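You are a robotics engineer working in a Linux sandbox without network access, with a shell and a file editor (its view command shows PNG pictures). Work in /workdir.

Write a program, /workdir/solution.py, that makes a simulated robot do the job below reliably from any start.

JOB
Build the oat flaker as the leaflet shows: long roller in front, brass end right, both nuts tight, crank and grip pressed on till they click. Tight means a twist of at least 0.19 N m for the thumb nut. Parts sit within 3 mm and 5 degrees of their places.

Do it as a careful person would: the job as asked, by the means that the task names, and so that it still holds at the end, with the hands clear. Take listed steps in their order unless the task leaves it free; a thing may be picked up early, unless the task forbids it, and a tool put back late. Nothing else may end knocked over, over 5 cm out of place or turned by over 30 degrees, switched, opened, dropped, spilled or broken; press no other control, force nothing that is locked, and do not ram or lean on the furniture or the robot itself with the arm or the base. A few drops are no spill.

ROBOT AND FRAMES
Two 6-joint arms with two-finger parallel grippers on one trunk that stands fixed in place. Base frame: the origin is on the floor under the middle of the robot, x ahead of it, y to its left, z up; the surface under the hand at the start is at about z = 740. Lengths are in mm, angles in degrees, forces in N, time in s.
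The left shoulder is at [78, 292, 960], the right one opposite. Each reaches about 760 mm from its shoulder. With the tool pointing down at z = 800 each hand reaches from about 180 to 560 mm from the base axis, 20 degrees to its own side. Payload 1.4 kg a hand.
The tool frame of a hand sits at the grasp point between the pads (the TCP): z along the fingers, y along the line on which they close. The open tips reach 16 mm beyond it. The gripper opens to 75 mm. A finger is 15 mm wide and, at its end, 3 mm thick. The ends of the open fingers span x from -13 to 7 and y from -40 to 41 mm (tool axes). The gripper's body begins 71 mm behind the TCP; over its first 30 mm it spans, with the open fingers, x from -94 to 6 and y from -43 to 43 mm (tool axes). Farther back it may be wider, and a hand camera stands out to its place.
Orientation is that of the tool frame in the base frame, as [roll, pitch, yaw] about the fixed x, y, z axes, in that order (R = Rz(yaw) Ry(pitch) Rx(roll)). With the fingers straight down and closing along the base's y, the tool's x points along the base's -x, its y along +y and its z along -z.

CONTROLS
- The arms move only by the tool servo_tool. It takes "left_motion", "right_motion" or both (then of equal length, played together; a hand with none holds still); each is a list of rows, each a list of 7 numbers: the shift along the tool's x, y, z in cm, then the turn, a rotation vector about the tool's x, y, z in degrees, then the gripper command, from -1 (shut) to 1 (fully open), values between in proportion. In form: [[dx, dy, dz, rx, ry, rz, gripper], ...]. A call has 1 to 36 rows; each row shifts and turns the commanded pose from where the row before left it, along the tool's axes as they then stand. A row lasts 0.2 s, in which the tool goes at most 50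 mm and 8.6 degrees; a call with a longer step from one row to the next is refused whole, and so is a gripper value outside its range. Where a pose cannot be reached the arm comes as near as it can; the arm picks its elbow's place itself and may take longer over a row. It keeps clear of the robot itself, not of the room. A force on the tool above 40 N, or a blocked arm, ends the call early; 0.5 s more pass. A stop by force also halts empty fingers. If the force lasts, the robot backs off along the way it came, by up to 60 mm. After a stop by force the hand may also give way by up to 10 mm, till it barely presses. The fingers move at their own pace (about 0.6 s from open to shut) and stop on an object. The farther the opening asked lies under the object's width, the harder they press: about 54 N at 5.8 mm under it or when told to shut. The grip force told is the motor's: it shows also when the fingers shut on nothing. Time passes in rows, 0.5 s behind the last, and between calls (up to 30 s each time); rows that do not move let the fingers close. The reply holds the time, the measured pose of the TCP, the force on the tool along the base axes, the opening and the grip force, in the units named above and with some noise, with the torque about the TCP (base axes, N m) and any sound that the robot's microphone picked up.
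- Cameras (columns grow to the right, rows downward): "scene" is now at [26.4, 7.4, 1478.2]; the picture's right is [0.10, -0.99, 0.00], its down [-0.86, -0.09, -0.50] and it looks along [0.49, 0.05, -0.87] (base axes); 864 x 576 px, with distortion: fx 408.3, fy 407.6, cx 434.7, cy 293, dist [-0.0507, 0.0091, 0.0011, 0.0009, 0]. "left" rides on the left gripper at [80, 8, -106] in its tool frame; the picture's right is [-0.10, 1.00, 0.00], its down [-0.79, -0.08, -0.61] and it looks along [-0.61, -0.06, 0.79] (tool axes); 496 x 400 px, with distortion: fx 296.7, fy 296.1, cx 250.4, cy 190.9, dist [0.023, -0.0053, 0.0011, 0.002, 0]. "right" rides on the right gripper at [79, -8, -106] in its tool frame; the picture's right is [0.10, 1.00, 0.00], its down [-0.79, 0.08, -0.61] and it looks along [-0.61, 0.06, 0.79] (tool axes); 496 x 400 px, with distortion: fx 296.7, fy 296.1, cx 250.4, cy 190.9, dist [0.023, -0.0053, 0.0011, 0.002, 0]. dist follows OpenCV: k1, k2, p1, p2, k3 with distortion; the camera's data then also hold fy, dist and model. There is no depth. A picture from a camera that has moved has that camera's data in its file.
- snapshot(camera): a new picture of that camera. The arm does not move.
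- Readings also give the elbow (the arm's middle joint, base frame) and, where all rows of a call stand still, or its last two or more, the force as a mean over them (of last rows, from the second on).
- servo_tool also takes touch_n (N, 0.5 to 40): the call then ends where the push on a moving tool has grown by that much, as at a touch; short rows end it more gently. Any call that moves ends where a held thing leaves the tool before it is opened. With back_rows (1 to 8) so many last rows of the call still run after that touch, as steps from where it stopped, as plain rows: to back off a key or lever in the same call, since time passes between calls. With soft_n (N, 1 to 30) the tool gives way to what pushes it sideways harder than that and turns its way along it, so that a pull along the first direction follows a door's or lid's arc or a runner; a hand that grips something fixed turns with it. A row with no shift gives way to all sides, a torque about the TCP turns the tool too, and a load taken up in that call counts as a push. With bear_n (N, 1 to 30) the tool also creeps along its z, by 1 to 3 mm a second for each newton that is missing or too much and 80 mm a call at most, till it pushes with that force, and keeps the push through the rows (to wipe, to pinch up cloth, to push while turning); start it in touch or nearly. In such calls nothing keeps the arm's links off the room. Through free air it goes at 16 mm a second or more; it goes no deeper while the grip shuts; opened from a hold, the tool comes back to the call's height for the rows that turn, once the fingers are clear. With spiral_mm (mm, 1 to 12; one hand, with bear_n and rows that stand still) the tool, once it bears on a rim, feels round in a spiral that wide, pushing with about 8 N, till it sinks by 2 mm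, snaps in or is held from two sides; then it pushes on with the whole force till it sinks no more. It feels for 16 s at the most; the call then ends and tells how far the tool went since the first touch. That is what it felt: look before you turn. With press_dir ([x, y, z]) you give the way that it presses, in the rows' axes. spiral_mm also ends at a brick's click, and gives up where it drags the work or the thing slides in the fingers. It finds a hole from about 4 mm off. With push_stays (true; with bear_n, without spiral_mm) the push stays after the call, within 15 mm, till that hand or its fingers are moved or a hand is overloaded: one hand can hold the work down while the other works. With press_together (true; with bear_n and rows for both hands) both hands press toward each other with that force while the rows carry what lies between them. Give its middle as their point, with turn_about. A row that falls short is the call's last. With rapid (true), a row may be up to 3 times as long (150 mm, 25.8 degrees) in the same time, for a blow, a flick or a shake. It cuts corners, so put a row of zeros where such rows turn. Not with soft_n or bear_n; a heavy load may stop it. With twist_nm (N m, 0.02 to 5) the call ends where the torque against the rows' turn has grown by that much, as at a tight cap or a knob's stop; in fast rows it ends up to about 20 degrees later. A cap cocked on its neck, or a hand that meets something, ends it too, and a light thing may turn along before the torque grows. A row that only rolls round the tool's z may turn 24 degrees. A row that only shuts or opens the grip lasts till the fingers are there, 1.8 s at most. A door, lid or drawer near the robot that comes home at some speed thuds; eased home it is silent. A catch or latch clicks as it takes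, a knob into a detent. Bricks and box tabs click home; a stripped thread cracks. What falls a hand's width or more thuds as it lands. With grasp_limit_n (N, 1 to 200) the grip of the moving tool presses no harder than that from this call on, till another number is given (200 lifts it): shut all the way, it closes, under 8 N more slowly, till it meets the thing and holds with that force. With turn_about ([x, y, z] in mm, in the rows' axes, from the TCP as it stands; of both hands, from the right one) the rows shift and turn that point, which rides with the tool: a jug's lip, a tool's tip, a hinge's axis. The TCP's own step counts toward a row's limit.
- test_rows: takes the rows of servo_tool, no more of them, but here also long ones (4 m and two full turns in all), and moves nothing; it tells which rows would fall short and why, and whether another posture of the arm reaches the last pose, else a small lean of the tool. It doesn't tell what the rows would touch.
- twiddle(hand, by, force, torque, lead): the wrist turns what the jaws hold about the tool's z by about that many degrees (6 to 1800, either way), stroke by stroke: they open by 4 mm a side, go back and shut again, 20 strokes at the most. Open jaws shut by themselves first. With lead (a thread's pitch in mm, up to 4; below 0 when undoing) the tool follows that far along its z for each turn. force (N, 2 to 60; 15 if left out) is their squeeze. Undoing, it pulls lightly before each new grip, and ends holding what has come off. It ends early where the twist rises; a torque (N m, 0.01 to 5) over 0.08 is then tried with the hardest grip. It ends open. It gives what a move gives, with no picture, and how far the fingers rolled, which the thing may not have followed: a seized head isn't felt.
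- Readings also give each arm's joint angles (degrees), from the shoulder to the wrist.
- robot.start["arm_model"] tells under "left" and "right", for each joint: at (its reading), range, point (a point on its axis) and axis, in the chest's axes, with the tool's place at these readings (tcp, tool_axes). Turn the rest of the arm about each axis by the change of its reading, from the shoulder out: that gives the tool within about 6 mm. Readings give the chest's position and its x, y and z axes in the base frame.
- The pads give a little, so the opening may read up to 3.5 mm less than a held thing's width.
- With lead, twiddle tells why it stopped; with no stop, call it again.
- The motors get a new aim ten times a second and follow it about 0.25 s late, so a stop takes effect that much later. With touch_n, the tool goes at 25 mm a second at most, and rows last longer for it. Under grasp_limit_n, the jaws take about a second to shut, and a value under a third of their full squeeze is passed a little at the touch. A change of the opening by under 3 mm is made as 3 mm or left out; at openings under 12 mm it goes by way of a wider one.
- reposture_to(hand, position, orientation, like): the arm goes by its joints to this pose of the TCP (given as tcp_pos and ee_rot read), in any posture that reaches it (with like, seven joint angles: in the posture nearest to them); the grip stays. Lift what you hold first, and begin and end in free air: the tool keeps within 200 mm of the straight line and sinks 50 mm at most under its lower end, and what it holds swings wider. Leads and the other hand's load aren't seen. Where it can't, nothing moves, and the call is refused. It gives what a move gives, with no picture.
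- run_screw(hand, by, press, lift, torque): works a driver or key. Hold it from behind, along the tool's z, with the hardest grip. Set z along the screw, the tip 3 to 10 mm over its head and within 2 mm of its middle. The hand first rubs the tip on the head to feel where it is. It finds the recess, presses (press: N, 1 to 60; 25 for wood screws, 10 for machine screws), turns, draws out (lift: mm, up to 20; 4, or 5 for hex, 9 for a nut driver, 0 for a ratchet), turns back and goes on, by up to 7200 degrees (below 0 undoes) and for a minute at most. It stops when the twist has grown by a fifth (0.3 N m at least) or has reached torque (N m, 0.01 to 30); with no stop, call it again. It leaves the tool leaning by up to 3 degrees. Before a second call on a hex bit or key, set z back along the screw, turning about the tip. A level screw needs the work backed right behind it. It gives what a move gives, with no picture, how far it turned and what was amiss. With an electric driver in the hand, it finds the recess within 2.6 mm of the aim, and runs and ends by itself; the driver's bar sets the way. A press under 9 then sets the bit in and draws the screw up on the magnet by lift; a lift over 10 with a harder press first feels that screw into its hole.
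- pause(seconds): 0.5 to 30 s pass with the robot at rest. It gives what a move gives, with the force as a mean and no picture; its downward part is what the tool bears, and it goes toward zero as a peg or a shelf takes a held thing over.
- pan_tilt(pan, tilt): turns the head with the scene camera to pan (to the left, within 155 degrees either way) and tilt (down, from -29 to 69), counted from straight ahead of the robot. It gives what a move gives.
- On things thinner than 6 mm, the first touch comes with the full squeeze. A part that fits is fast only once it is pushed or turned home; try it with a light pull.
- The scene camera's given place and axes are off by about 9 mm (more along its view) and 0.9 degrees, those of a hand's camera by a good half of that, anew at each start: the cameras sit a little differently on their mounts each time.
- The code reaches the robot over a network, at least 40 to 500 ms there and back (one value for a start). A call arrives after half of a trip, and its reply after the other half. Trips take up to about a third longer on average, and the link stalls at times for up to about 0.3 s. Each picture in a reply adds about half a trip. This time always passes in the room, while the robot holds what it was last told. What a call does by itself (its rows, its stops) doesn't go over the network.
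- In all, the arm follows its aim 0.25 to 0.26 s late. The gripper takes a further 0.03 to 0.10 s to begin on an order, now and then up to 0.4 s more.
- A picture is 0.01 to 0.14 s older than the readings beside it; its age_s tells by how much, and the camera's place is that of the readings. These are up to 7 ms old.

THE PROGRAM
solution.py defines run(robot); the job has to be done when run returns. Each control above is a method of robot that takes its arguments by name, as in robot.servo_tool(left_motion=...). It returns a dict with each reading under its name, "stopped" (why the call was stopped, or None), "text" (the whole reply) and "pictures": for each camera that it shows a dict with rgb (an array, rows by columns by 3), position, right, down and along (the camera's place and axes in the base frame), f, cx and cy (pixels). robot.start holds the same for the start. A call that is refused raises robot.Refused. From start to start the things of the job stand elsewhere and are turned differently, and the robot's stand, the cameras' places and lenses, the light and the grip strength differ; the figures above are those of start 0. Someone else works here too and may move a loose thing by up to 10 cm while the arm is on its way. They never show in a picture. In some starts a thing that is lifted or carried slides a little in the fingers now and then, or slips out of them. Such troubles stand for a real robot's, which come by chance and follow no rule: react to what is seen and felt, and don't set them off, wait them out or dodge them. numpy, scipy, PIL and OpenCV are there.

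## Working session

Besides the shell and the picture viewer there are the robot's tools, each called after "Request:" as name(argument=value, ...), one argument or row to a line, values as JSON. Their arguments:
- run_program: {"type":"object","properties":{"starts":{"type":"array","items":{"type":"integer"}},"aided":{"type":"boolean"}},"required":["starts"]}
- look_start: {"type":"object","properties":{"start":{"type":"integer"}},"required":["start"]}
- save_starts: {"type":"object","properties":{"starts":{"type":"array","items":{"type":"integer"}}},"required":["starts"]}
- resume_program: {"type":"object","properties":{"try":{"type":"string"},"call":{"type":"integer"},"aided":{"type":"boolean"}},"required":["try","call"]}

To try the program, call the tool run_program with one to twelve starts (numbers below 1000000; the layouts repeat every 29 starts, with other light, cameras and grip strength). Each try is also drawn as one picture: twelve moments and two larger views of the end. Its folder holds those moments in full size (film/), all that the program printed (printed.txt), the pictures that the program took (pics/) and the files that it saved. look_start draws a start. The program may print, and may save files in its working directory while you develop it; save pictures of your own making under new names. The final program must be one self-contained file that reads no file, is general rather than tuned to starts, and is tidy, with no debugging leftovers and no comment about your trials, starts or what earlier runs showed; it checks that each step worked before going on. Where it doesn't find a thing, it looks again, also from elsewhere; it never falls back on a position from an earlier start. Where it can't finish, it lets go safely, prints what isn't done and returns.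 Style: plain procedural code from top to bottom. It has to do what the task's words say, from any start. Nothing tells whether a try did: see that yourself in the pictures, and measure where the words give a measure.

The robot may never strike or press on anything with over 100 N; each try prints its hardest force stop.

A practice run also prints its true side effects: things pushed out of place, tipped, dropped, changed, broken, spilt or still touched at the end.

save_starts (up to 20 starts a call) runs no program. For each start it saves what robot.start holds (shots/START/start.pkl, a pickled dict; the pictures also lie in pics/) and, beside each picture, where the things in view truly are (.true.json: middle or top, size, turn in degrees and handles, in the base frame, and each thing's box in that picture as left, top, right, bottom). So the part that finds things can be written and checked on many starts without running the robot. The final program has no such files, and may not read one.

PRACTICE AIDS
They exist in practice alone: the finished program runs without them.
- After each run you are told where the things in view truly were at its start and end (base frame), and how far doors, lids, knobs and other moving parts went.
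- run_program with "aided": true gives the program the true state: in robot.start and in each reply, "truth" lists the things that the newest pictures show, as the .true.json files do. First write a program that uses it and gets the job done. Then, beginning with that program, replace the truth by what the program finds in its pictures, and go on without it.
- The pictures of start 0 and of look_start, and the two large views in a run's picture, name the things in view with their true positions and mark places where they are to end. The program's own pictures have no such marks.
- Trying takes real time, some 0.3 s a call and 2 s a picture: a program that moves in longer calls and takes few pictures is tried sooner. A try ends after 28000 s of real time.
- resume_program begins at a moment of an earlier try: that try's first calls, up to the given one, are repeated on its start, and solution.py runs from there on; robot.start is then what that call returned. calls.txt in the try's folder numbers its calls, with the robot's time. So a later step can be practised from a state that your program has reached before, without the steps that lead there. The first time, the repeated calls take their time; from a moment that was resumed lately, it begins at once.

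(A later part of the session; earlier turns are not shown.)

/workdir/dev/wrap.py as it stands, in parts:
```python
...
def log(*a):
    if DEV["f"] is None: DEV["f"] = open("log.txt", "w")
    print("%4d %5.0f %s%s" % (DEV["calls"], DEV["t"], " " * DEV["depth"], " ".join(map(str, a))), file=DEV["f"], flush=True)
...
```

```bash
cd /workdir; cat dev/lg.sh; cat dev/base.py; cat dev/sv.py; ls dev; ls /tmp/*.py 2>/dev/null | tail -20
```

```text
# lg.sh RUN FROM TO [extra filter] : compact log between calls
awk -v a=$2 -v b=$3 '$1+0>=a && $1+0<=b' /workdir/runs/$1/log.txt | grep -v "confirm\|common_grasp\|stopover\|track .*True\|check_place\|hunt\|refresh\|recover\|set_opening\|travel\|enter  ->\|slide_home\|insert\|fetch\|let_go\|check_seated\|  enter <${4:+\\|$4}" | sed 's/<[a-z]* *[0-9]*>//; s/  */ /g; s/\[ /[/g; s/ -> / /' | cut -c1-${W:-150}
import pickle,sys,time,glob,json,os
for f in sorted(glob.glob('/workdir/src/[a-y]_*.py')): exec(compile(open(f).read(),f,'exec'))
from scipy.spatial.transform import Rotation
np.set_printoptions(precision=2,suppress=True,linewidth=200)
def pose(r,h):
    T=shift(*r[h+'_tcp_pos']); T[:3,:3]=Rotation.from_euler('xyz',r[h+'_ee_rot'],degrees=True).as_matrix(); return T
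src=open('/workdir/dev/off.py').read(); exec(src[src.index('def draw'):src.index('def setup')])
def load(run,tag='end'):
    s=pickle.load(open('/workdir/runs/%s/state_%s.pkl'%(run,tag),'rb')); arms.clear(); things.clear(); arms.update(s['arms']); things.update(s['things']); belief.update(s['belief'])
def tw(T):
    d=untwist(T); return np.r_[d[:3],np.degrees(d[3:])]
# sv.py RUN... : the first scene search again, offline -> /tmp/sv/RUN.png, RUN.pkl
src=open('/workdir/dev/ov.py').read(); exec(src[:src.index("if __name__")])
os.makedirs('/tmp/sv',exist_ok=True)
def scene_of(run):
    r=records('/workdir/runs/%s/looks.pkl'%run)[0]; v=picture_of(run,r)
    arms.clear(); things.clear(); belief.update(cov=np.zeros((0,0)),white={},phantoms=[],reserved=[],clicked=False)
    for h in HANDS:
        arms[h]=dict(error=ARM_USUAL.copy(),block=new_block(ARM_SPREAD),reading=r['reading'][h],aim=PARKED[h],opening=75.,width=75.,holds=None,span=0.,exit=None,trail=np.zeros(6)); note_reading(h,r['reading'][h])
    add_thing('scene',None)
    for kind,count in STOCK.items():
        for k in range(count): add_thing(kind if count==1 else '%s %d'%(kind,k+1),kind)
    js=sorted(glob.glob('/workdir/runs/%s/pics/*scene.json'%run))[1]; c=json.load(open(js))
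    put('scene',None,camera_place(c),spread((9,9,12),1.0))
    v=dict(v,rides='scene',mount=EYE,shades=[])
    for hand in HANDS:
        T=where(hand); links=robot_shapes(hand,T,75)+[(UPPER_LINK,chain(hand,joints_for(hand,T))[1],0)]
        v['shades']+=[(shape,inv(camera_of(v))@U) for shape,U,_ in links]
    return v
def rest_of(n):
    s=PARTS[things[n]['kind']]; return int(np.argmax([r[2,:3]@where(n)[2,:3] for r in s['rests']]))
if __name__=='__main__':
  for run in sys.argv[1:]:
    v=scene_of(run); t0=time.time(); out=[]
    for n in missing():
        if os.environ.get('ONLY') and things[n]['kind'] not in os.environ['ONLY'].split(','): continue
        things[n]['fell']=bool(os.environ.get('ALL')); f=search(v,n,least=dict(base=0.35, leaflet=0.2).get(n, 0.47))
        out.append('%s%s'%(n[:3],'%d:%d'%(rest_of(n),100*f['rank']) if f else '--')+('/q%d/c%d'%(100*f['quality'],100*f['colour']) if f and n=='leaflet' else ''))
    print(run[-7:],'%.0fs'%(time.time()-t0),' '.join(out),where('leaflet')[:2,3].round(),round(heading(where('leaflet')[:3,0])),flush=True)
    im=draw(v,[(PARTS[t['kind']],inv(camera_of(v))@where(n)) for n,t in things.items() if t['found']],3,[],pad=None)
    cv2.imwrite('/tmp/sv/%s.png'%run,im); pickle.dump(dict(things=things,belief=belief),open('/tmp/sv/%s.pkl'%run,'wb'))
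a5.py
after_21.py
after_g.py
after_k.py
after_survey.py
all.sh
base.py
basefit.py
basefit2.py
best.py
build.py
cl.py
clr.py
crop.py
dims.py
ds.py
e1.py
e2.py
e3.py
e4.py
e5.py
ed.py
ehead.py
fake.py
fake2.py
fing.py
fing2.py
geo.py
kin.py
kin2.py
lay.py
lens.py
lg.sh
lib0.py
mc.py
mo.py
models.py
mont.py
nuts.py
off.py
ov.py
par.pkl
pm.py
pm2.py
rc.py
runlist.txt
seat.py
seq.py
states
sv.py
t.py
t1.py
t2.py
t3.py
top.py
trace.txt
undef.py
wrap.py
/tmp/k.py
/tmp/k2.py
/tmp/k3.py
/tmp/mo.py
/tmp/mt.py
/tmp/rc.py
/tmp/rc2.py
/tmp/s.py
/tmp/t.py
/tmp/t1.py
/tmp/t2.py
/tmp/t3.py
/tmp/t4.py
/tmp/t5.py
/tmp/t6.py
/tmp/t7.py
/tmp/t8.py
/tmp/tr.py
/tmp/v.py
/tmp/w.py
```

```bash
cd /workdir; for s in 32 33 34 36 37 42 45 46 47 56 57 60; do echo "== $s"; grep -E "MISHAP|SKIPPED" runs/022_start$s/log.txt | cut -c1-220; tail -2 runs/022_start$s/printed.txt | cut -c1-200; done
```

```text
== 32
 220   523 MISHAP the bearing 1 was not where it had been seen
 827  1995 MISHAP the crank is not to be seen on its shaft
 859  2066 MISHAP the crank is not to be seen on its shaft
 893  2139 MISHAP the crank is not to be seen on its shaft
 946  2249 MISHAP the crank is not to be seen on its shaft
 974  2304 MISHAP the crank is not to be seen on its shaft
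1022  2417 MISHAP the crank is not to be seen on its shaft
1022  2417 ==== SKIPPED 14
1054  2483 MISHAP the crank is not to be seen on its shaft
1149  2672 MISHAP the crank is not to be seen on its shaft
1245  2863 MISHAP the crank is not to be seen on its shaft
1341  3055 MISHAP the crank is not to be seen on its shaft
1350  3074 MISHAP the crank is not to be seen on its shaft
1445  3264 MISHAP the crank is not to be seen on its shaft
1445  3264 ==== SKIPPED 15
done
last step done 18 calls 1839 real 5715 cpu 354 sim 4108
== 33
 271   747 MISHAP a pose was out of reach
 279   769 MISHAP the bearing 2 was not where it had been seen
 365   993 MISHAP the left hand met something
 927  2508 MISHAP the grip would not go in
1035  2799 MISHAP the grip would not go in
1144  3084 MISHAP the grip would not go in
1255  3375 MISHAP the grip would not go in
1372  3676 MISHAP the grip would not go in
1394  3730 MISHAP stopped in row 10 (left hand): the held thing left the tool; the commanded pose is now the measured one
1394  3730 ==== SKIPPED 15
1541  4126 MISHAP the box would not go in
1629  4337 MISHAP no box is to be seen
1715  4535 MISHAP no box is to be seen
1801  4734 MISHAP no box is to be seen
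1887  4934 MISHAP no box is to be seen
1973  5134 MISHAP no box is to be seen
1973  5134 ==== SKIPPED 18
done
last step done 17 calls 1974 real 9336 cpu 322 sim 5138
== 34
done
last step done 18 calls 997 real 4197 cpu 177 sim 2422
== 36
 118   342 MISHAP the left hand met something
1110  3035 MISHAP the box would not go in
1217  3318 MISHAP the box would not go in
1319  3582 MISHAP the box would not go in
1448  3925 MISHAP the box would not go in
1572  4237 MISHAP the box would not go in
1683  4520 MISHAP the box would not go in
1683  4520 ==== SKIPPED 18
done
last step done 17 calls 1693 real 9999 cpu 280 sim 4548
== 37
 928  2198 MISHAP the grip would not go in
1024  2424 MISHAP the grip would not go in
1135  2670 MISHAP the grip would not go in
1236  2907 MISHAP the grip would not go in
1359  3186 MISHAP the grip would not go in
1482  3443 MISHAP the grip would not go in
1482  3443 ==== SKIPPED 15
done
last step done 18 calls 1596 real 8137 cpu 259 sim 3705
== 42
 167   412 MISHAP the cheek 1 would not go in
 343   789 MISHAP stopped in row 10 (left hand): the force on the tool passed its limit at 40 N (the readings are from after the stop); the commanded pose is now the measured one
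done
last step done 18 calls 1099 real 4588 cpu 189 sim 2553
== 45
1007  2392 MISHAP the box would not go in
1101  2625 MISHAP a pose was out of reach
1111  2656 MISHAP the box was not where it had been seen
1141  2713 MISHAP the box was not where it had been seen
1170  2769 MISHAP the box was not where it had been seen
1255  2941 MISHAP the box was not where it had been seen
1255  2941 ==== SKIPPED 18
done
last step done 17 calls 1256 real 5590 cpu 228 sim 2945
== 46
 466  1072 MISHAP the keeper 1 was not where it had been seen
done
last step done 18 calls 1019 real 4313 cpu 173 sim 2437
== 47
 488  1122 MISHAP the deck has to be taken another way
 524  1210 MISHAP stopped in row 1 (right hand): the held thing left the tool; the commanded pose is now the measured one
done
last step done 18 calls 1046 real 4441 cpu 190 sim 2484
== 56
  33   106 MISHAP there is no room to put the deck down
  35   110 MISHAP there is no room to put the deck down
  36   110 MISHAP there is no room to put the deck down
  37   110 MISHAP there is no room to put the deck down
  38   110 MISHAP there is no room to put the deck down
  39   110 MISHAP there is no room to put the deck down

last step done None calls 39 real 288 cpu 46 sim 110
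== 57
 847  2080 MISHAP no place to look from
done
last step done 18 calls 1008 real 4487 cpu 185 sim 2443
== 60
done
last step done 18 calls 925 real 4320 cpu 161 sim 2503
```

```bash
cd /workdir; W=170 bash dev/lg.sh 022_start42 85 170 | head -150
```

```text
 85 214 HAUL left pull 5.5 lag 2.2 off [-0.7 5.2 -0.5] F [6. -3.7 -5.3] right pull 6.7 lag 1.7 off [-2.2 -1.9 -4.4] F [8. -2.8 -4.1]
 86 215 HAUL left pull 6.1 lag 2.0 off [-0.7 4.4 -0.1] F [5.6 -3.4 -6.1] right pull 7.1 lag 0.7 off [-1.5 -2.8 -3.4] F [6.8 -1.5 -2.9]
 87 216 HAUL left pull 6.6 lag 0.7 off [0.3 3.4 0.3] F [5.9 -3. -6.2] right pull 7.3 lag -2.0 off [0.9 -4.1 -3. ] F [7.3 -1.8 -4.9]
 96 235 ==== DONE 0 239s
 97 235 ==== STEP 1 cheek
 97 235 take cheek 1 [left g711 open34 cost0.4 way[-22. 4. 39.]] [0. 0. 25.]
 97 235 reach_for cheek 1 [left g711 open34 cost0.4 way[-22. 4. 39.]] [0. 5. 67.]
 98 240 is_in_place left cheek 1
 99 240 is_in_place True 
 101 248 is_in_place left cheek 1
 102 248 is_in_place True 
 109 261 inspect True off [-2.4 -3.3 154.6] rot [1.1 0.4 -0.2] F [-1. 2. -2.] 
 110 264 slide_in 
 110 264 line_up 140
 112 267 inspect True off [0.2 1. 139.3] rot [-0.2 0.1 -0. ] F [1. -1. -0.] 
 112 267 line_up off [0.2 1. 139.3] rot [-0.2 0.1 -0. ] F [1. -1. -0.] 
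 112 267 slide_on 
 113 271 lead 138..131 off [1.1 2.9 136.7] rot [0.9 -0.5 -0.2] F [1. -1. 2.] 
 114 275 lead 136*20 3.5 1.8 0 2 off [-0.9 -1.2 126.2] rot [-1.1 0.4 0.1] F [1. -1. -1.] 
 115 278 lead 123..102 off [-0.3 0.7 102.8] rot [-0.2 0.2 -0.3] F [2. -0. 0.] 
 116 281 lead 100..79 off [-0.2 0.9 78.7] rot [-0.1 0. -0.3] F [0. 0. -1.] 
 117 284 lead 76..55 off [-0.8 0.8 55.7] rot [-0.3 0.1 -0.2] F [-1. 0. -1.] 
 118 287 lead 53..32 off [-1.9 0.5 31.9] rot [-0.6 0.4 -0.2] F [-6. 5. -0.] 
 119 290 lead 29..8 off [-0.4 -0.5 6.7] rot [-0.9 0.3 -0.2] F [-1. 0. 0.] 
 120 292 lead 6..0 off [-0.9 -0.1 5.9] rot [-0.8 0.3 -0.4] F [-1. 2. 2.] 
 121 297 lead 5*20 3.5 1.8 0 2 off [-0.8 -1. 5.3] rot [-1.1 0.1 -0.6] F [-5. 3. 4.] 
 122 301 lead 4*20 3.5 2.4 0 2 off [-1.3 -0.7 5.3] rot [-1. 0.2 -0. ] F [-2. -0. 5.] 
 124 303 inspect True off [-0.3 -0.7 5.2] rot [-0.9 0.3 0.1] F [-1. 0. -0.] 
 124 303 slide_on False off [-0.3 -0.7 5.2] rot [-0.9 0.3 0.1] F [-1. 0. -0.] 
 125 305 lead 7..13 off [-0.6 -0.4 6.3] rot [-0.9 0.3 -0.3] F [-0. -0. -2.] 
 125 305 slide_on 
 126 307 lead 5..0 off [-0.2 0.2 5.2] rot [-0.8 0.2 -0.4] F [-4. 1. 4.] 
 127 312 lead 4*20 3.5 1.8 0 2 off [0.2 -1. 4.8] rot [-1. 0.2 -0.2] F [-3. 2. 6.] 
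 128 317 lead 4*20 3.5 2.4 0 2 off [-0.7 -1. 4.6] rot [-1.2 0.1 -0.1] F [-2. 1. 5.] 
 130 318 inspect True off [-0.6 -1. 5.2] rot [-1. 0.2 -0.1] F [-5. 3. -1.] 
 130 318 slide_on False off [-0.6 -1. 5.2] rot [-1. 0.2 -0.1] F [-5. 3. -1.] 
 131 320 lead 7..13 off [-0.7 -0.5 5.9] rot [-1. 0.2 -0.2] F [-2. 0. -4.] 
 131 320 slide_on 
 132 322 lead 5..0 off [-0.2 -0.5 5.3] rot [-0.9 0.2 -0.4] F [-2. 0. 4.] 
 133 327 lead 4*20 3.5 1.8 0 2 off [-0.6 -0.9 5. ] rot [-1. 0.2 -0.4] F [-2. -0. 4.] 
 134 332 lead 4*20 3.5 2.4 0 2 off [-0.6 -0.7 5.3] rot [-0.9 0.1 -0.4] F [2. -2. 4.] 
 136 333 inspect True off [-0.5 -1.1 5.3] rot [-1. 0.1 -0.4] F [-1. -1. -1.] 
 136 333 slide_on False off [-0.5 -1.1 5.3] rot [-1. 0.1 -0.4] F [-1. -1. -1.] 
 137 336 lead 7..13 off [-0.6 -0.7 5.9] rot [-1. 0.2 -0.3] F [-2. 1. -4.] 
 137 336 slide_on 
 138 338 lead 5..0 off [-0.1 -0.8 5. ] rot [-1. 0.1 -0.5] F [-1. 0. 4.] 
 139 342 lead 4*20 3.5 1.8 0 2 off [-0.2 -1.3 5. ] rot [-1.2 0. -0.4] F [-1. 1. 5.] 
 140 347 lead 4*20 3.5 2.4 0 2 off [-0.1 -0.9 5. ] rot [-0.9 -0.1 -0.5] F [-3. 0. 4.] 
 142 348 inspect True off [-0.2 -1. 5.4] rot [-0.9 0.1 -0.5] F [-2. -1. 0.] 
 142 348 slide_on False off [-0.2 -1. 5.4] rot [-0.9 0.1 -0.5] F [-2. -1. 0.] 
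 143 351 lead 7..13 off [-0.3 -0.8 5.9] rot [-1. 0.2 -0.2] F [-0. -0. -4.] 
 143 351 slide_on 
 144 353 lead 5..0 off [-0.2 -0.7 5.2] rot [-1. 0.2 -0.4] F [0. -2. 3.] 
 145 358 lead 4*20 3.5 1.8 0 2 off [-0.4 -1.5 4.7] rot [-1.3 0.1 -0.5] F [-4. 1. 6.] 
 146 362 lead 4*20 3.5 2.4 0 2 off [-0.2 -1.3 4.8] rot [-1.1 0. -0.5] F [-2. 0. 4.] 
 148 363 inspect True off [-0.3 -1.1 5.1] rot [-1. 0.1 -0.5] F [-7. 2. -2.] 
 148 363 slide_on False off [-0.3 -1.1 5.1] rot [-1. 0.1 -0.5] F [-7. 2. -2.] 
 149 366 lead 7..13 off [-0.2 -0.7 6.2] rot [-1.1 0.1 -0.4] F [-0. 0. -4.] 
 149 366 slide_on 
 150 368 lead 5..0 off [-0.2 -0.5 5.2] rot [-1.1 0. -0.4] F [-2. -1. 3.] 
 151 373 lead 4*20 3.5 1.8 0 2 off [-0.4 -1.1 4.9] rot [-1.2 0. -0.4] F [-2. 0. 3.] 
 152 377 lead 4*20 3.5 2.4 0 2 off [-0.1 -0.9 4.9] rot [-1.1 0.1 -0.3] F [-1. -1. 5.] 
 154 379 inspect True off [-0.2 -0.6 5.5] rot [-0.5 0.2 -0.3] F [-2. -2. -3.] 
 154 379 slide_on False off [-0.2 -0.6 5.5] rot [-0.5 0.2 -0.3] F [-2. -2. -3.] 
 155 381 lead 8..14 off [-0.7 -0.7 6.3] rot [-0.8 0.4 -0.3] F [-2. 1. -4.] 
 155 381 slide_on 
 156 383 lead 5..0 off [-0.4 -0.3 5.1] rot [-0.8 0.2 -0.4] F [-3. 1. 3.] 
 157 388 lead 4*20 3.5 1.8 0 2 off [-0.6 -1.4 4.7] rot [-1.3 0.2 -0.2] F [-5. 2. 4.] 
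 158 393 lead 4*20 3.5 2.4 0 2 off [-0.3 -1.2 4.8] rot [-1.2 0.2 -0.4] F [-0. -0. 5.] 
 160 394 inspect True off [-0.3 -0.6 5.4] rot [-0.5 0.2 -0.5] F [-4. 2. -2.] 
 160 394 slide_on False off [-0.3 -0.6 5.4] rot [-0.5 0.2 -0.5] F [-4. 2. -2.] 
 161 396 lead 7..13 off [-0.8 -0.6 6.3] rot [-0.9 0.4 -0.2] F [-1. 0. -5.] 
 161 396 slide_on 
 162 398 lead 5..0 off [-0.5 -0.5 5.5] rot [-0.8 0.3 -0.2] F [-2. 1. 3.] 
 163 403 lead 4*20 3.5 1.8 0 2 off [-0.4 -1.3 5. ] rot [-1.1 0.1 -0.2] F [-4. 2. 4.] 
 164 408 lead 4*20 3.5 2.4 0 2 off [-0.8 -1.5 4.7] rot [-1.2 0.2 0. ] F [-5. 3. 1.] 
 166 409 inspect True off [-0.7 -0.9 5.3] rot [-1. 0.3 -0. ] F [-1. -1. -0.] 
 166 409 slide_on False off [-0.7 -0.9 5.3] rot [-1. 0.3 -0. ] F [-1. -1. -0.] 
 167 412 lead 7..13 off [-0.5 -0.9 5.9] rot [-1.2 0.3 -0.1] F [-1. -1. -4.] 
 167 412 MISHAP the cheek 1 would not go in
 168 419 put_away left
 168 419 set_down cheek 1 [left g711 open34 cost0.4 way[-19. 11. 39.]]
```

```bash
cd /workdir; W=190 bash dev/lg.sh 022_start42 318 360 | head -90; cat runs/022_start42/printed.txt | tail -8
```

```text
 319 748 track bearing 4 False m0.18/q0.30/L612/s2 m0.27/q0.44/L736/s18 moved [0. 0. 0. -0. -0. 0.]
 320 748 track bearing 4 False m0.41/q0.41/L48/s0 m0.59/q0.60/L41/s2 moved [0. 0. 0. 0. -0. -0.]
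 320 748 inspect False off [-1.1 -3.5 48.3] rot [-1.5 0.7 -0. ] F [-3. 1. 22.] 
 322 753 track bearing 4 False m0.18/q0.30/L608/s2 m0.30/q0.46/L742/s17 moved [0. 0. -0. 0. 0. 0.]
 322 753 track cheek 2 False m0.35/q0.36/L871/s4 m0.42/q0.44/L890/s4 moved [0. -0. 0. -0. -0. -0.]
 323 753 inspect True off [-1.4 -2.9 44.5] rot [-1.2 0.6 -0. ] F [-5. 4. 25.] 
 323 753 line_up off [-1.4 -2.9 44.5] rot [-1.2 0.6 -0. ] F [-5. 4. 25.] (5s)
 323 753 slide_on 
 324 757 lead 42..25 off [-0.7 -1.3 41. ] rot [-1.3 0.7 -0.1] F [-8. 5. 32.] 
 325 761 lead 40*16 3.5 1.8 1.2 1 off [-0.3 -0.3 40. ] rot [-0.1 0.2 -0. ] F [-5. 4. 30.] 
 326 765 lead 39*16 5.0 1.8 2.4 1 off [-0.6 -1.2 39.5] rot [-0.1 -0.2 -0. ] F [-2. 2. 31.] 
 328 766 track bearing 4 False m0.19/q0.32/L620/s11 m0.30/q0.44/L613/s15 moved [0. 0. 0. -0. -0. -0.]
 328 766 track cheek 2 False m0.37/q0.39/L883/s5 m0.39/q0.39/L879/s2 moved [-0. -0. 0. -0. 0. -0.]
 329 766 track bearing 4 False m0.38/q0.38/L53/s0 m0.42/q0.42/L53/s1 moved [0. 0. 0. -0. -0. 0.]
 329 766 inspect False off [-2. -2.1 41.3] rot [-0.5 0.4 -0.1] F [-6. 3. 25.] 
 329 766 slide_on False off [-2. -2.1 41.3] rot [-0.5 0.4 -0.1] F [-6. 3. 25.] 
 330 769 lead 43..49 off [-3.4 -3.3 46. ] rot [-0.8 0.7 0. ] F [-3. 1. 25.] 
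 330 769 line_up 34
 332 772 track bearing 4 False m0.22/q0.36/L617/s14 m0.27/q0.42/L627/s10 moved [0. 0. 0. -0. -0. -0.]
 332 772 track cheek 2 False m0.32/q0.35/L892/s10 m0.38/q0.39/L916/s3 moved [-0. -0. 0. 0. 0. -0.]
 333 772 track bearing 4 False m0.38/q0.38/L50/s0 m0.46/q0.46/L57/s1 moved [-0. -0. 0. 0. 0. -0.]
 333 772 inspect False off [-2.8 -1.7 40.3] rot [-0.7 1.2 0. ] F [-4. 2. 28.] 
 335 776 track bearing 4 False m0.25/q0.39/L622/s13 m0.31/q0.47/L625/s10 moved [0. 0. 0. 0. 0. -0.]
 335 776 track cheek 2 False m0.33/q0.36/L891/s9 m0.38/q0.39/L889/s2 moved [-0. 0. 0. -0. 0. -0.]
 336 776 track bearing 4 False m0.41/q0.41/L49/s1 m0.49/q0.49/L56/s1 moved [0. 0. 0. -0. -0. -0.]
 336 776 inspect False off [-3. -2.6 40. ] rot [-0.7 0.8 -0. ] F [-7. 4. 29.] 
 338 780 track bearing 4 False m0.29/q0.42/L617/s13 m0.40/q0.49/L700/s15 moved [0. 0. 0. -0. 0. -0.]
 338 780 track cheek 2 False m0.27/q0.33/L894/s17 m0.36/q0.37/L929/s3 moved [-0. 0. 0. 0. 0. 0.]
 339 780 inspect True off [-2.9 -2.4 38.8] rot [-1.6 0.7 -0.2] F [-6. 4. 32.] 
 341 785 track bearing 4 False m0.25/q0.40/L610/s12 m0.32/q0.45/L623/s9 moved [0. 0. 0. 0. -0. -0.]
 341 785 track cheek 2 False m0.25/q0.28/L896/s9 m0.33/q0.34/L933/s3 moved [0. -0. 0. 0. -0. 0.]
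 342 785 inspect True off [-2.8 -2.8 38.7] rot [-0.9 0.7 -0. ] F [-5. 2. 33.] 
 342 785 line_up off [-2.8 -2.8 38.7] rot [-0.9 0.7 -0. ] F [-5. 2. 33.] (5s)
 342 785 slide_on 
 343 789 CALL servo_tool {} | left joints allow a turn about the tool's z of: [150.0, -90.0] stops so far: 1, the hardest at 40 N stopped in row 10 (left hand): the force on the tool passed 
 343 789 MISHAP stopped in row 10 (left hand): the force on the tool passed its limit at 40 N (the readings are from after the stop); the commanded pose is now the measured one
 344 790 put_away left
 344 790 set_down bearing 4 [left g116 open41 cost0.4 way[-12. 0. 43.]]
 345 793 CALL servo_tool {} | left joints allow a turn about the tool's z of: [140.0, -100.0] stops so far: 2, the hardest at 43 N stopped in row 13 (left hand): the force on the tool passed
 345 793 put_away left
 345 793 set_down bearing 4 [left g116 open41 cost0.4 way[-12. 0. 43.]]
 347 797 track bearing 4 False m0.30/q0.35/L672/s8 m0.36/q0.42/L660/s10 moved [0. 0. 0. -0. 0. 0.]
 350 804 put_away left
 350 804 set_down bearing 4 [left g116 open41 cost0.4 way[-12. 0. 43.]]
 352 805 track bearing 4 False m0.32/q0.39/L643/s8 m0.37/q0.46/L627/s10 moved [-0. -0. -0. -0. -0. 0.]
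 357 818 is_in_place left bearing 4
 358 818 is_in_place True 
 360 822 ==== STEP 5 bearing
 360 822 take bearing 4 [left g111 open41 cost0.3 way[-23. -0. 39.]] [0. 0. 25.]
 360 822 reach_for bearing 4 [left g111 open41 cost0.3 way[-23. -0. 39.]] [0. -5. 20.]
cheek: the cheek 1 would not go in
bearing: stopped in row 10 (left hand): the force on the tool passed its limit at 40 N (the readings are from after the stop); the commanded pose is now the measured one
bearing: stopped in row 13 (left hand): the force on the tool passed its limit at 43 N (the readings are from after the stop); the commanded pose is now the measured one
bearing: the left hand met something
done
last step done 18 calls 1099 real 4588 cpu 189 sim 2553
```

```bash
cd /workdir; W=190 bash dev/lg.sh 022_start42 295 320 | head -60; cat dev/ov.py | head -60; cat dev/mo.py
```

```text
 296 702 find_among bearing 3 cheek 2 ([0. -19. 75.],[0. -19. 78.],[0. -19. 81.],[0. -19. 87.]) 1..0 True 
 296 702 ==== DONE 4 97s
 298 708 ==== STEP 5 bearing
 298 708 take bearing 4 [left g116 open41 cost0.4 way[3. -11. 43.]] [0. 0. 25.]
 298 708 reach_for bearing 4 [left g116 open41 cost0.4 way[3. -11. 43.]] [0. -3. 21.]
 299 712 is_in_place left bearing 4
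 300 712 is_in_place True 
 302 719 is_in_place left bearing 4
 303 719 is_in_place True 
 307 725 track bearing 4 False m0.20/q0.29/L627/s2 m0.41/q0.48/L635/s11 moved [0. 0. 0. 0. -0. -0.]
 309 731 track bearing 4 False m0.19/q0.29/L616/s2 m0.30/q0.43/L602/s13 moved [0. -0. 0. 0. 0. 0.]
 310 731 inspect True off [3.7 1.2 52.7] rot [-0.8 -0.4 0.4] F [-2. 2. -1.] 
 311 736 slide_in 
 311 736 line_up 34
 313 739 track bearing 4 False m0.18/q0.30/L617/s2 m0.28/q0.44/L601/s13 moved [0. 0. 0. 0. -0. -0.]
 314 739 inspect True off [0.2 -2.6 48.8] rot [-1.4 0.5 -0.2] F [-2. 1. 9.] 
 316 744 track bearing 4 False m0.18/q0.31/L614/s2 m0.28/q0.43/L612/s12 moved [-0. 0. -0. -0. 0. 0.]
 317 744 inspect True off [-0.3 -3.2 48.5] rot [-1.5 0.6 -0. ] F [-2. 1. 16.] 
 319 748 track bearing 4 False m0.18/q0.30/L612/s2 m0.27/q0.44/L736/s18 moved [0. 0. 0. -0. -0. 0.]
 320 748 track bearing 4 False m0.41/q0.41/L48/s0 m0.59/q0.60/L41/s2 moved [0. 0. 0. 0. -0. -0.]
 320 748 inspect False off [-1.1 -3.5 48.3] rot [-1.5 0.7 -0. ] F [-3. 1. 22.] 
# ov.py RUN cols size call[:focus[:pad]] ... -> /tmp/m.png  (overlay of the belief after each look)
exec(open('/workdir/dev/base.py').read())
def records(f):
    out=[]
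    with open(f,'rb') as h:
        while True:
            try: out.append(pickle.load(h))
            except Exception: return out
def picture_of(run,rec):
    fs=sorted((x for x in glob.glob('/workdir/runs/%s/pics/*.png'%run) if not os.path.basename(x).startswith('000')),key=lambda x:int(os.path.basename(x).split('_')[0]))
    calls=[int(l.split()[0]) for l in open('/workdir/runs/%s/calls.txt'%run) if 'snapshot' in l]
    f=fs[rec["snap"]-1]
    assert rec['rides'] in f,f
    return new_view(dict(rec['lens'],rgb=cv2.imread(f)[:,:,::-1].copy()))
if __name__=='__main__':
    run=sys.argv[1]; R={r['call']:r for r in records('/workdir/runs/%s/looks.pkl'%run)}; ims=[]
    for a in sys.argv[4:]:
        a=a.split(':'); r=R[min(R,key=lambda c:abs(c-int(a[0])))]; v=picture_of(run,r); h=r['rides']
        cov=[(s,inv(r['mount'])@U) for s,U in own_shades(h,r['width'][h])] if h!='scene' else []
        items=[(PARTS[k],T) for n,(k,T,p) in r['things'].items()] if 'raw' not in a else []
        im=draw(v,items,3,cov,pad=None)
        if len(a)>1 and a[1] not in('','raw'):
            k,T,_=r['things'][a[1].replace('_',' ')]; c=pixels(v,apply(T,PARTS[k]['mid']))*3; half=int(a[2])*3 if len(a)>2 else 300
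            if h!='scene': c=np.array(im.shape[1::-1])-c
            im=cv2.copyMakeBorder(im,1500,1500,1500,1500,cv2.BORDER_CONSTANT)[int(c[1])+1500-half:int(c[1])+1500+half,int(c[0])+1500-half:int(c[0])+1500+half].copy()
        cv2.putText(im,str(r['call']),(5,im.shape[0]//14),0,im.shape[0]/450,(255,0,255),2); ims.append(im)
    sheet(ims,int(sys.argv[2]),int(sys.argv[3]))
# mo.py cols size RUN:call[:thing[:half[:raw]]] ...
__name__='x'; exec(open('/workdir/dev/ov.py').read())
ims=[]; RR={}
for a in sys.argv[3:]:
    run,*a=a.split(':'); run=run if '_' in run else sorted(glob.glob('/workdir/runs/*_start'+run))[-1].split('/')[-1]
    if run not in RR: RR[run]={r['call']:r for r in records('/workdir/runs/%s/looks.pkl'%run)}
    R=RR[run]; r=R[min(R,key=lambda c:abs(c-int(a[0])))]; v=picture_of(run,r); h=r['rides']
    cov=[(s,inv(r['mount'])@U) for s,U in own_shades(h,r['width'][h])] if h!='scene' else []
    items=[(PARTS[k],T) for n,(k,T,p) in r['things'].items()] if 'raw' not in a else []
    if 'up' in a: v['rgb']=(255*(v['rgb']/255.)**.55).astype(np.uint8)
    im=draw(v,items,3,cov,pad=None)
    if len(a)>1 and a[1] not in('','raw','up'):
        k,T,_=r['things'][a[1].replace('_',' ')]; c=pixels(v,apply(T,PARTS[k]['mid']))*3; half=int(a[2])*3 if len(a)>2 else 300
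        if h!='scene': c=np.array(im.shape[1::-1])-c
        im=cv2.copyMakeBorder(im,1500,1500,1500,1500,cv2.BORDER_CONSTANT)[int(c[1])+1500-half:int(c[1])+1500+half,int(c[0])+1500-half:int(c[0])+1500+half].copy()
    cv2.putText(im,'%s:%d'%(run.split('start')[1],r['call']),(5,im.shape[0]//14),0,im.shape[0]/450,(255,0,255),1+im.shape[0]//400); ims.append(im)
sheet(ims,int(sys.argv[1]),int(sys.argv[2]))
```

```bash
cd /workdir; W=190 bash dev/lg.sh 022_start42 166 215 | head -60
```

```text
 166 409 inspect True off [-0.7 -0.9 5.3] rot [-1. 0.3 -0. ] F [-1. -1. -0.] 
 166 409 slide_on False off [-0.7 -0.9 5.3] rot [-1. 0.3 -0. ] F [-1. -1. -0.] 
 167 412 lead 7..13 off [-0.5 -0.9 5.9] rot [-1.2 0.3 -0.1] F [-1. -1. -4.] 
 167 412 MISHAP the cheek 1 would not go in
 168 419 put_away left
 168 419 set_down cheek 1 [left g711 open34 cost0.4 way[-19. 11. 39.]]
 175 436 is_in_place left cheek 1
 176 436 is_in_place True 
 178 441 ==== STEP 1 cheek
 178 441 take cheek 1 [left g711 open34 cost0.4 way[-20. 11. 39.]] [0. 0. 25.]
 178 441 reach_for cheek 1 [left g711 open34 cost0.4 way[-20. 11. 39.]] [0. 5. 67.]
 179 446 is_in_place left cheek 1
 180 446 is_in_place True 
 181 451 is_in_place left cheek 1
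 182 451 is_in_place True 
 189 464 inspect True off [-1.4 -2.6 160.6] rot [0.4 -0.2 -0.1] F [-0. 1. -2.] 
 190 468 slide_in 
 190 468 line_up 140
 192 470 inspect True off [0. 0.5 138.7] rot [0.4 0. -0.2] F [-2. 1. -2.] 
 192 470 line_up off [0. 0.5 138.7] rot [0.4 0. -0.2] F [-2. 1. -2.] 
 192 470 slide_on 
 193 474 lead 138..131 off [-0.4 0.9 131.3] rot [0.1 -0.1 0.2] F [1. -1. -0.] 
 194 477 lead 129..107 off [-0.6 0.1 106.3] rot [-0.2 0.1 0.2] F [1. -0. 1.] 
 195 480 lead 104..82 off [-0.8 -0.3 81.8] rot [-0.4 0.2 -0.1] F [0. -0. -1.] 
 196 482 lead 79..58 off [-0.4 0.5 58. ] rot [-0.2 0. 0. ] F [-0. -0. -1.] 
 197 485 lead 55..34 off [-0.8 -0.4 33.3] rot [-0.6 0.2 -0. ] F [0. -0. -1.] 
 198 488 lead 31..9 off [-0.2 -0.6 10.2] rot [-0.6 0.2 -0.2] F [-3. 2. 0.] 
 199 491 lead 9..0 off [-0.3 -0.4 0.8] rot [-0.7 0.2 -0.2] F [-2. 1. 1.] 
 200 492 slide_on True off [-1. -0.3 1. ] rot [-0.8 0.2 -0.2] F [-3. 1. -0.] 
 200 492 slide_in off [-1. -0.3 1. ] rot [-0.8 0.2 -0.2] F [-3. 1. -0.] 
 203 497 find_among cheek 1 base ([-45. 0. 13.],[-45. 0. 16.],[-45. 0. 19.],[-45. 0. 25.]) 1..0 True 
 203 497 ==== DONE 1 84s
 205 502 ==== STEP 2 cheek
 205 502 take cheek 2 [left g1430 open34 cost0.7 way[-22. -5. 39.]] [0. 0. 25.]
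 205 502 reach_for cheek 2 [left g1430 open34 cost0.7 way[-22. -5. 39.]] [0. 24. 60.]
 206 507 is_in_place left cheek 2
 207 507 is_in_place True 
 209 514 is_in_place left cheek 2
 210 514 is_in_place True 
```

```bash
cd /workdir; export OMP_NUM_THREADS=1 OPENBLAS_NUM_THREADS=1; python3 dev/mo.py 3 560 42:123 42:166 42:300 42:307 42:313 42:319 ; cp /tmp/m.png /tmp/m1.png
```

```text
(no output)
```

View /tmp/m1.png

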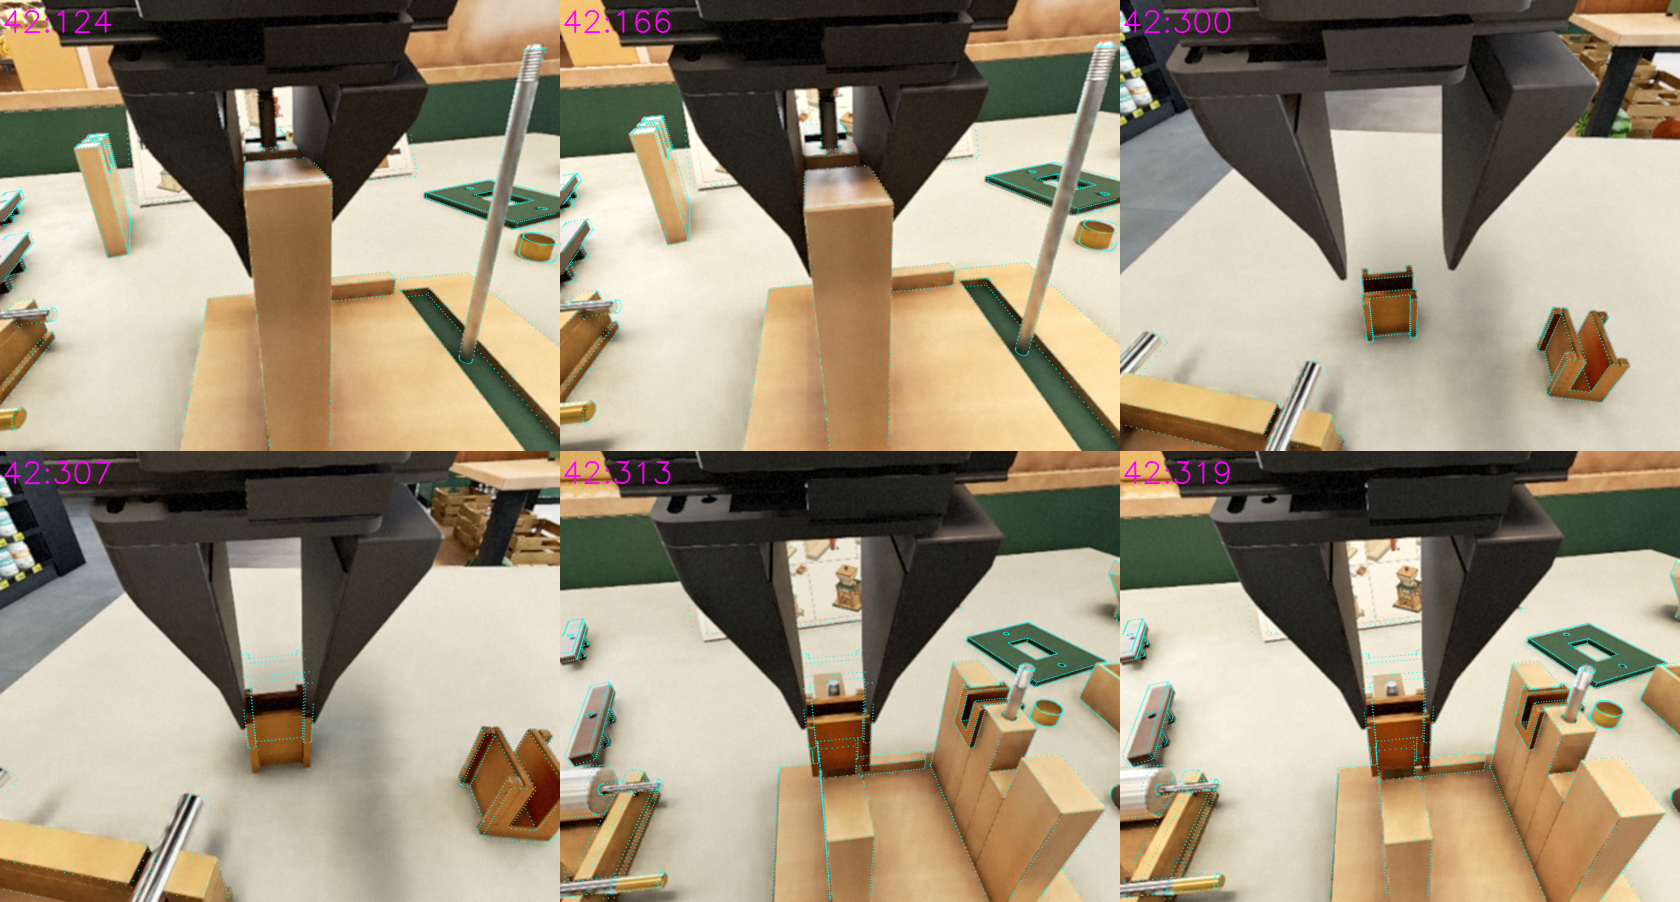

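```bash
cd /workdir; cat > /tmp/a.py <<'E'
import re,glob,collections
rows=collections.defaultdict(list)
for f in sorted(glob.glob('/workdir/runs/022_*/log.txt')):
    held=None; s=f.split('start')[1].split('/')[0]
    for l in open(f):
        m=re.match(r'\s*(\d+)\s+\d+\s+(.*)',l)
        if not m: continue
        c,t=int(m[1]),m[2]
        k=re.match(r'take ([a-z]+(?: \d)?) \[',t)
        if k: held=k[1]; skip=True
        if t.startswith('set_opening') and t.split()[2]=='0': skip=False
        if t.startswith('let_go') or t.startswith('===='): held=None
        k=re.match(r'track ([a-z]+(?: \d)?) (True|False) m([\d.-]+)/q([\d.]+)/L(\d+)/s(\d+) m([\d.-]+)/q([\d.]+)/L(\d+)/s(\d+) moved (.*)',t)
        if k and k[1]==held and not skip and int(k[5])>120:
            rows[held.split()[0]].append((s,c,k[2]=='True',float(k[3]),float(k[4]),int(k[5]),float(k[7]),float(k[8]),k[11]))
import numpy as np
for k,r in rows.items():
    q=np.array([x[4] for x in r]); print(k,len(r),'q pct',np.percentile(q,[2,10,50]).round(2),'fails',[(x[0],x[1],x[4],x[7]) for x in r if not x[2]][:30])
    big=[(x[0],x[1],x[4],x[7],x[8]) for x in r if x[2] and max(abs(float(v)) for v in x[8].strip('[] ').split())>2.5]
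    print('   big',big[:12])
E
python3 /tmp/a.py | cut -c1-1200
```

```text
bearing 243 q pct [0.31 0.51 0.63] fails [('42', 307, 0.29, 0.48), ('42', 309, 0.29, 0.43), ('42', 313, 0.3, 0.44), ('42', 316, 0.31, 0.43), ('42', 319, 0.3, 0.44), ('42', 322, 0.3, 0.46), ('42', 328, 0.32, 0.44), ('42', 332, 0.36, 0.42), ('42', 335, 0.39, 0.47), ('42', 338, 0.42, 0.49), ('42', 341, 0.4, 0.45), ('42', 347, 0.35, 0.42), ('42', 352, 0.39, 0.46)]
   big [('32', 308, 0.6, 0.6, '[ -5.6   0.8  -0.9  -0.1  -0.3 -25.4]'), ('33', 240, 0.47, 0.65, '[ 0.  -0.5 -3.3 -1.9 -0.3  0.1]'), ('33', 264, 0.58, 0.6, '[  5.   -5.6  -0.8  -2.2  -6.9 -22.6]'), ('34', 270, 0.63, 0.73, '[ 0.3  1.6  0.4  5.7 -0.6 -0.3]'), ('36', 27, 0.48, 0.56, '[ 0.1  0.7  2.5  4.7 -0.6 -0.2]'), ('36', 243, 0.39, 0.68, '[ 0.1  2.1 -3.   2.2  0.3 -0. ]'), ('42', 48, 0.5, 0.73, '[-0.  -1.2 -3.  -2.3 -0.3 -0.1]'), ('42', 358, 0.6, 0.7, '[-1.4  9.8  0.1  0.1  0.   1.2]'), ('45', 52, 0.75, 0.75, '[-1.3 -3.1 -0.1  0.3 -0.1  0.1]'), ('45', 250, 0.53, 0.71, '[ 0.1 -0.6 -0.9 -5.3  0.5  0.2]'), ('47', 45, 0.57, 0.66, '[ 0.1  0.7  2.7 -4.9 -0.1  0. ]'), ('60', 31, 0.77, 0.77, '[-0.3  2.7  0.1 -0.  -0.2  0. ]')]
grip 425 q pct [0.58 0.65 0.73] fails []
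   big [('33', 1265, 0.72, 0.73, '[-0.9  5.9 -0.4 -0.   0.1 -0.8]'), ('37', 790, 0.72, 0.72, '[-0.9  5.8 -1.5 -0.  -0.4 -1.8]'), ('37', 1035, 0.63, 0.64, '[-1.7 -3.8  0.2  0.  -0.2  0.2]'), ('37', 1145, 0.64, 0.64, '[-1.6 -2.6  0.2  0.  -0.2 -0. ]'), ('37', 1246, 0.58, 0.6, '[-1.4 -3.5  0.2  0.  -0.2  1.9]'), ('37', 1259, 0.73, 0.83, '[ 3.3  0.  -1.5  0.   1.4 -0.3]'), ('37', 1370, 0.59, 0.6, '[-3.7 -0.1 -0.2  0.   0.3  0.2]'), ('42', 853, 0.28, 0.76, '[  1.8 -11.9  -2.7  -0.   -0.1   0.6]')]
nut 143 q pct [0.52 0.64 0.73] fails []
   big [('42', 557, 0.49, 0.69, '[ 2.5  0.3 -1.4  0.1  2.8  0.1]')]
cheek 110 q pct [0.58 0.68 0.78] fails []
   big [('36', 113, 0.46, 0.53, '[ 0.6  1.3 -2.4  4.3 -0.4  0.2]'), ('42', 109, 0.62, 0.81, '[ 0.4 -0.4 -5.   0.1 -0.4  0.1]'), ('47', 165, 0.64, 0.81, '[ 0.5 -0.3 -3.7 -0.3 -0.4  0.1]')]
short 54 q pct [0.49 0.54 0.65] fails [('32', 365, 0.49, 0.51), ('36', 347, 0.45, 0.51)]
   big []
long 51 q pct [0.53 0.56 0.64] fails []
   big [('33', 346, 0.57, 0.67, '[-0.1 -0.   1.3 -0.1 -3.2 -0.1]'), ('47', 356, 0.52, 0.64, '[ 1.3  0.4  3.6 -0.2 -2.3 -0.2]')]
keeper 119 q pct [0.33 0.67 0.77] fails [('47', 432, 0.41, 0.4), ('47', 434, 0.36, 0.34), ('47', 440, 0.39, 0.39), ('57', 375, 0.31, 0.37), ('57', 377, 0.31, 0.35), ('57', 382, 0.24, 0.23)]
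   big [('32', 411, 0.74, 0.82, '[-1.6 -0.7 -0.2 -0.3  2.8 -0. ]'), ('47', 460, 0.82, 0.83, '[-7.6  2.5  0.1  0.2 -0.3  1. ]')]
deck 39 q pct [0.63 0.67 0.79] fails []
   big []
box 332 q pct [0.55 0.67 0.68] fails [('45', 1069, 0.28, 0.48)]
   big [('33', 754, 0.75, 0.76, '[-0.1  0.3 -3.8  0.6  0.2 -0.1]'), ('36', 1002, 0.14, 0.72, '[-2.1  0.  -8.2  0.   3.6 -0. ]'), ('36', 1007, 0.69, 0.69, '[ 3.1  0.   1.   0.3  0.2 -0.4]'), ('45', 1054, 0.31, 0.78, '[ 2.  -3.2 -3.5 -4.3 -2.6 -0.1]'), ('45', 1072, 0.78, 0.79, '[ 2.4  0.9  0.5  1.2 -2.8 -0.4]'), ('45', 1082, 0.39, 0.78, '[ 0.8 -2.5 -2.9 -3.4 -0.5 -0.6]'), ('47', 504, 0.38, 0.63, '[-0.1  0.8 -4.8  2.3  0.2  0.1]')]
crank 77 q pct [0.6  0.62 0.71] fails []
   big [('32', 908, 0.51, 0.6, '[ 2.2  0.3 -3.   0.6 -5.9 -0.5]'), ('32', 916, 0.6, 0.6, '[ 0.1 -2.1  3.5 -1.2 -0.   0. ]'), ('32', 987, 0.76, 0.83, '[ 2.6 -0.6 -0.6 -0.4  1.8 -0.9]')]
hopper 52 q pct [0.47 0.5  0.58] fails [('33', 1417, 0.2, 0.55), ('47', 964, 0.48, 0.48)]
   big [('33', 1418, 0.57, 0.67, '[-0.5 -4.3 -2.1  0.1  0.4  0.4]'), ('33', 1421, 0.6, 0.6, '[ 0.6  3.9 -4.   0.1 -0.4 -0.7]'), ('36', 945, 0.47, 0.59, '[ 7.5  0.7  3.5  0.4 -0.5 -0.1]'), ('47', 966, 0.49, 0.62, '[-0.9  0.9 -5.8  0.4 -1.6 -0.2]'), ('57', 893, 0.55, 0.55, '[-2.8  1.1  1.9  0.1  0.2 -1. ]')]
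lid 54 q pct [0.37 0.41 0.5 ] fails [('32', 1660, 0.43, 0.42), ('47', 523, 0.22, 0.39), ('57', 926, 0.4, 0.46), ('57', 932, 0.41, 0.47), ('57', 935, 0.37, 0.47), ('57', 936, 0.41, 0.46)]
   big [('33', 1444, 0.46, 0.58, '[-2.8  4.5 -2.1 -0.6  0.6  0.4]'), ('57', 927, 0.48, 0.51, '[ 2.8 -0.8  0.1 -0.6 -0.5 -0.1]'), ('57', 941, 0.4, 0.5, '[ 3.3 -2.8 -1.3 -0.7 -0.3 -0.1]')]
```

```bash
cd /workdir; export OMP_NUM_THREADS=1 OPENBLAS_NUM_THREADS=1; python3 dev/mo.py 4 450 47:432 47:440 57:375 57:382 57:926 57:936 32:1660 47:964 32:365 36:347 33:1417 47:966; cp /tmp/m.png /tmp/m1.png; W=170 bash dev/lg.sh 022_start57 368 410 | head -50
```

```text
 368 878 is_in_place left keeper 2
 369 878 is_in_place True 
 375 889 track keeper 2 False m0.30/q0.31/L219/s1 m0.34/q0.37/L193/s3 moved [0. 0. 0. -0. -0. -0.]
 375 889 set_down keeper 2 [left g4912 open31 cost2.4 way[-22. -28. 28.]]
 377 895 track keeper 2 False m0.29/q0.31/L225/s1 m0.33/q0.35/L170/s4 moved [0. 0. -0. 0. -0. -0.]
 381 904 is_in_place left keeper 2
 382 904 track keeper 2 False m0.12/q0.24/L476/s4 m0.13/q0.23/L473/s2 moved [-0. 0. 0. 0. -0. -0.]
 382 904 search keeper 2 [583. 378. 752.] 130 
 382 904 look_at left [583. 378. 752.] 300
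 384 909 look_at 
 384 909 search keeper 2 [583. 378. 752.] 150 q0.68 c0.90 m0.68 
 384 909 is_in_place False (2s)
 384 909 move_aside True (4s)
 384 909 examine keeper 2
 384 909 look_at left [584. 386. 749.] 235.7 -0.0
 386 912 look_at 
 386 912 search keeper 2 [584. 386. 749.] 35 q0.69 c0.93 m0.68 
 386 912 move_aside (keeper 2) ([left g352 open34 cost1.5 way[-23. 0. 39.]],[left g233 open34 cost1.1 way[-23. 0. 39.]],[right g352 open34 cost1.6 way[-23. 0. 39.]],[righ
 386 912 move_aside False 
 386 912 hand_over keeper 2 ([left g352 open34 cost1.5 way[-23. 0. 39.]],[left g233 open34 cost1.1 way[-23. 0. 39.]],[right g352 open34 cost1.6 way[-23. 0. 39.]],[right g
 386 912 meeting keeper 2 {..} ([left g352 open34 cost1.5 way[-23. 0. 39.]],[left g233 open34 cost1.1 way[-23. 0. 39.]],[right g352 open34 cost1.6 way[-23. 0. 39.]],[righ
 386 912 take keeper 2 [left g1402 open28 cost0.2 way[-22. 2. 39.]] [0. 0. 25.]
 386 912 reach_for keeper 2 [left g1402 open28 cost0.2 way[-22. 2. 39.]] [-12. 44. 19.]
 387 918 is_in_place left keeper 2
 388 918 is_in_place True 
 389 922 is_in_place left keeper 2
 390 922 is_in_place True 
 400 944 take keeper 2 [right g233 open34 cost1.2 way[-0. -32. 31.]] [0. 0. 0.] [left g1402 open28 cost0.2 way[-17. 36. 21.]]
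 400 944 reach_for keeper 2 [right g233 open34 cost1.2 way[-0. -32. 31.]] [0. 3. 33.]
 401 949 is_in_place right keeper 2
 402 949 is_in_place True 
 403 953 is_in_place right keeper 2
 404 953 is_in_place True 
```

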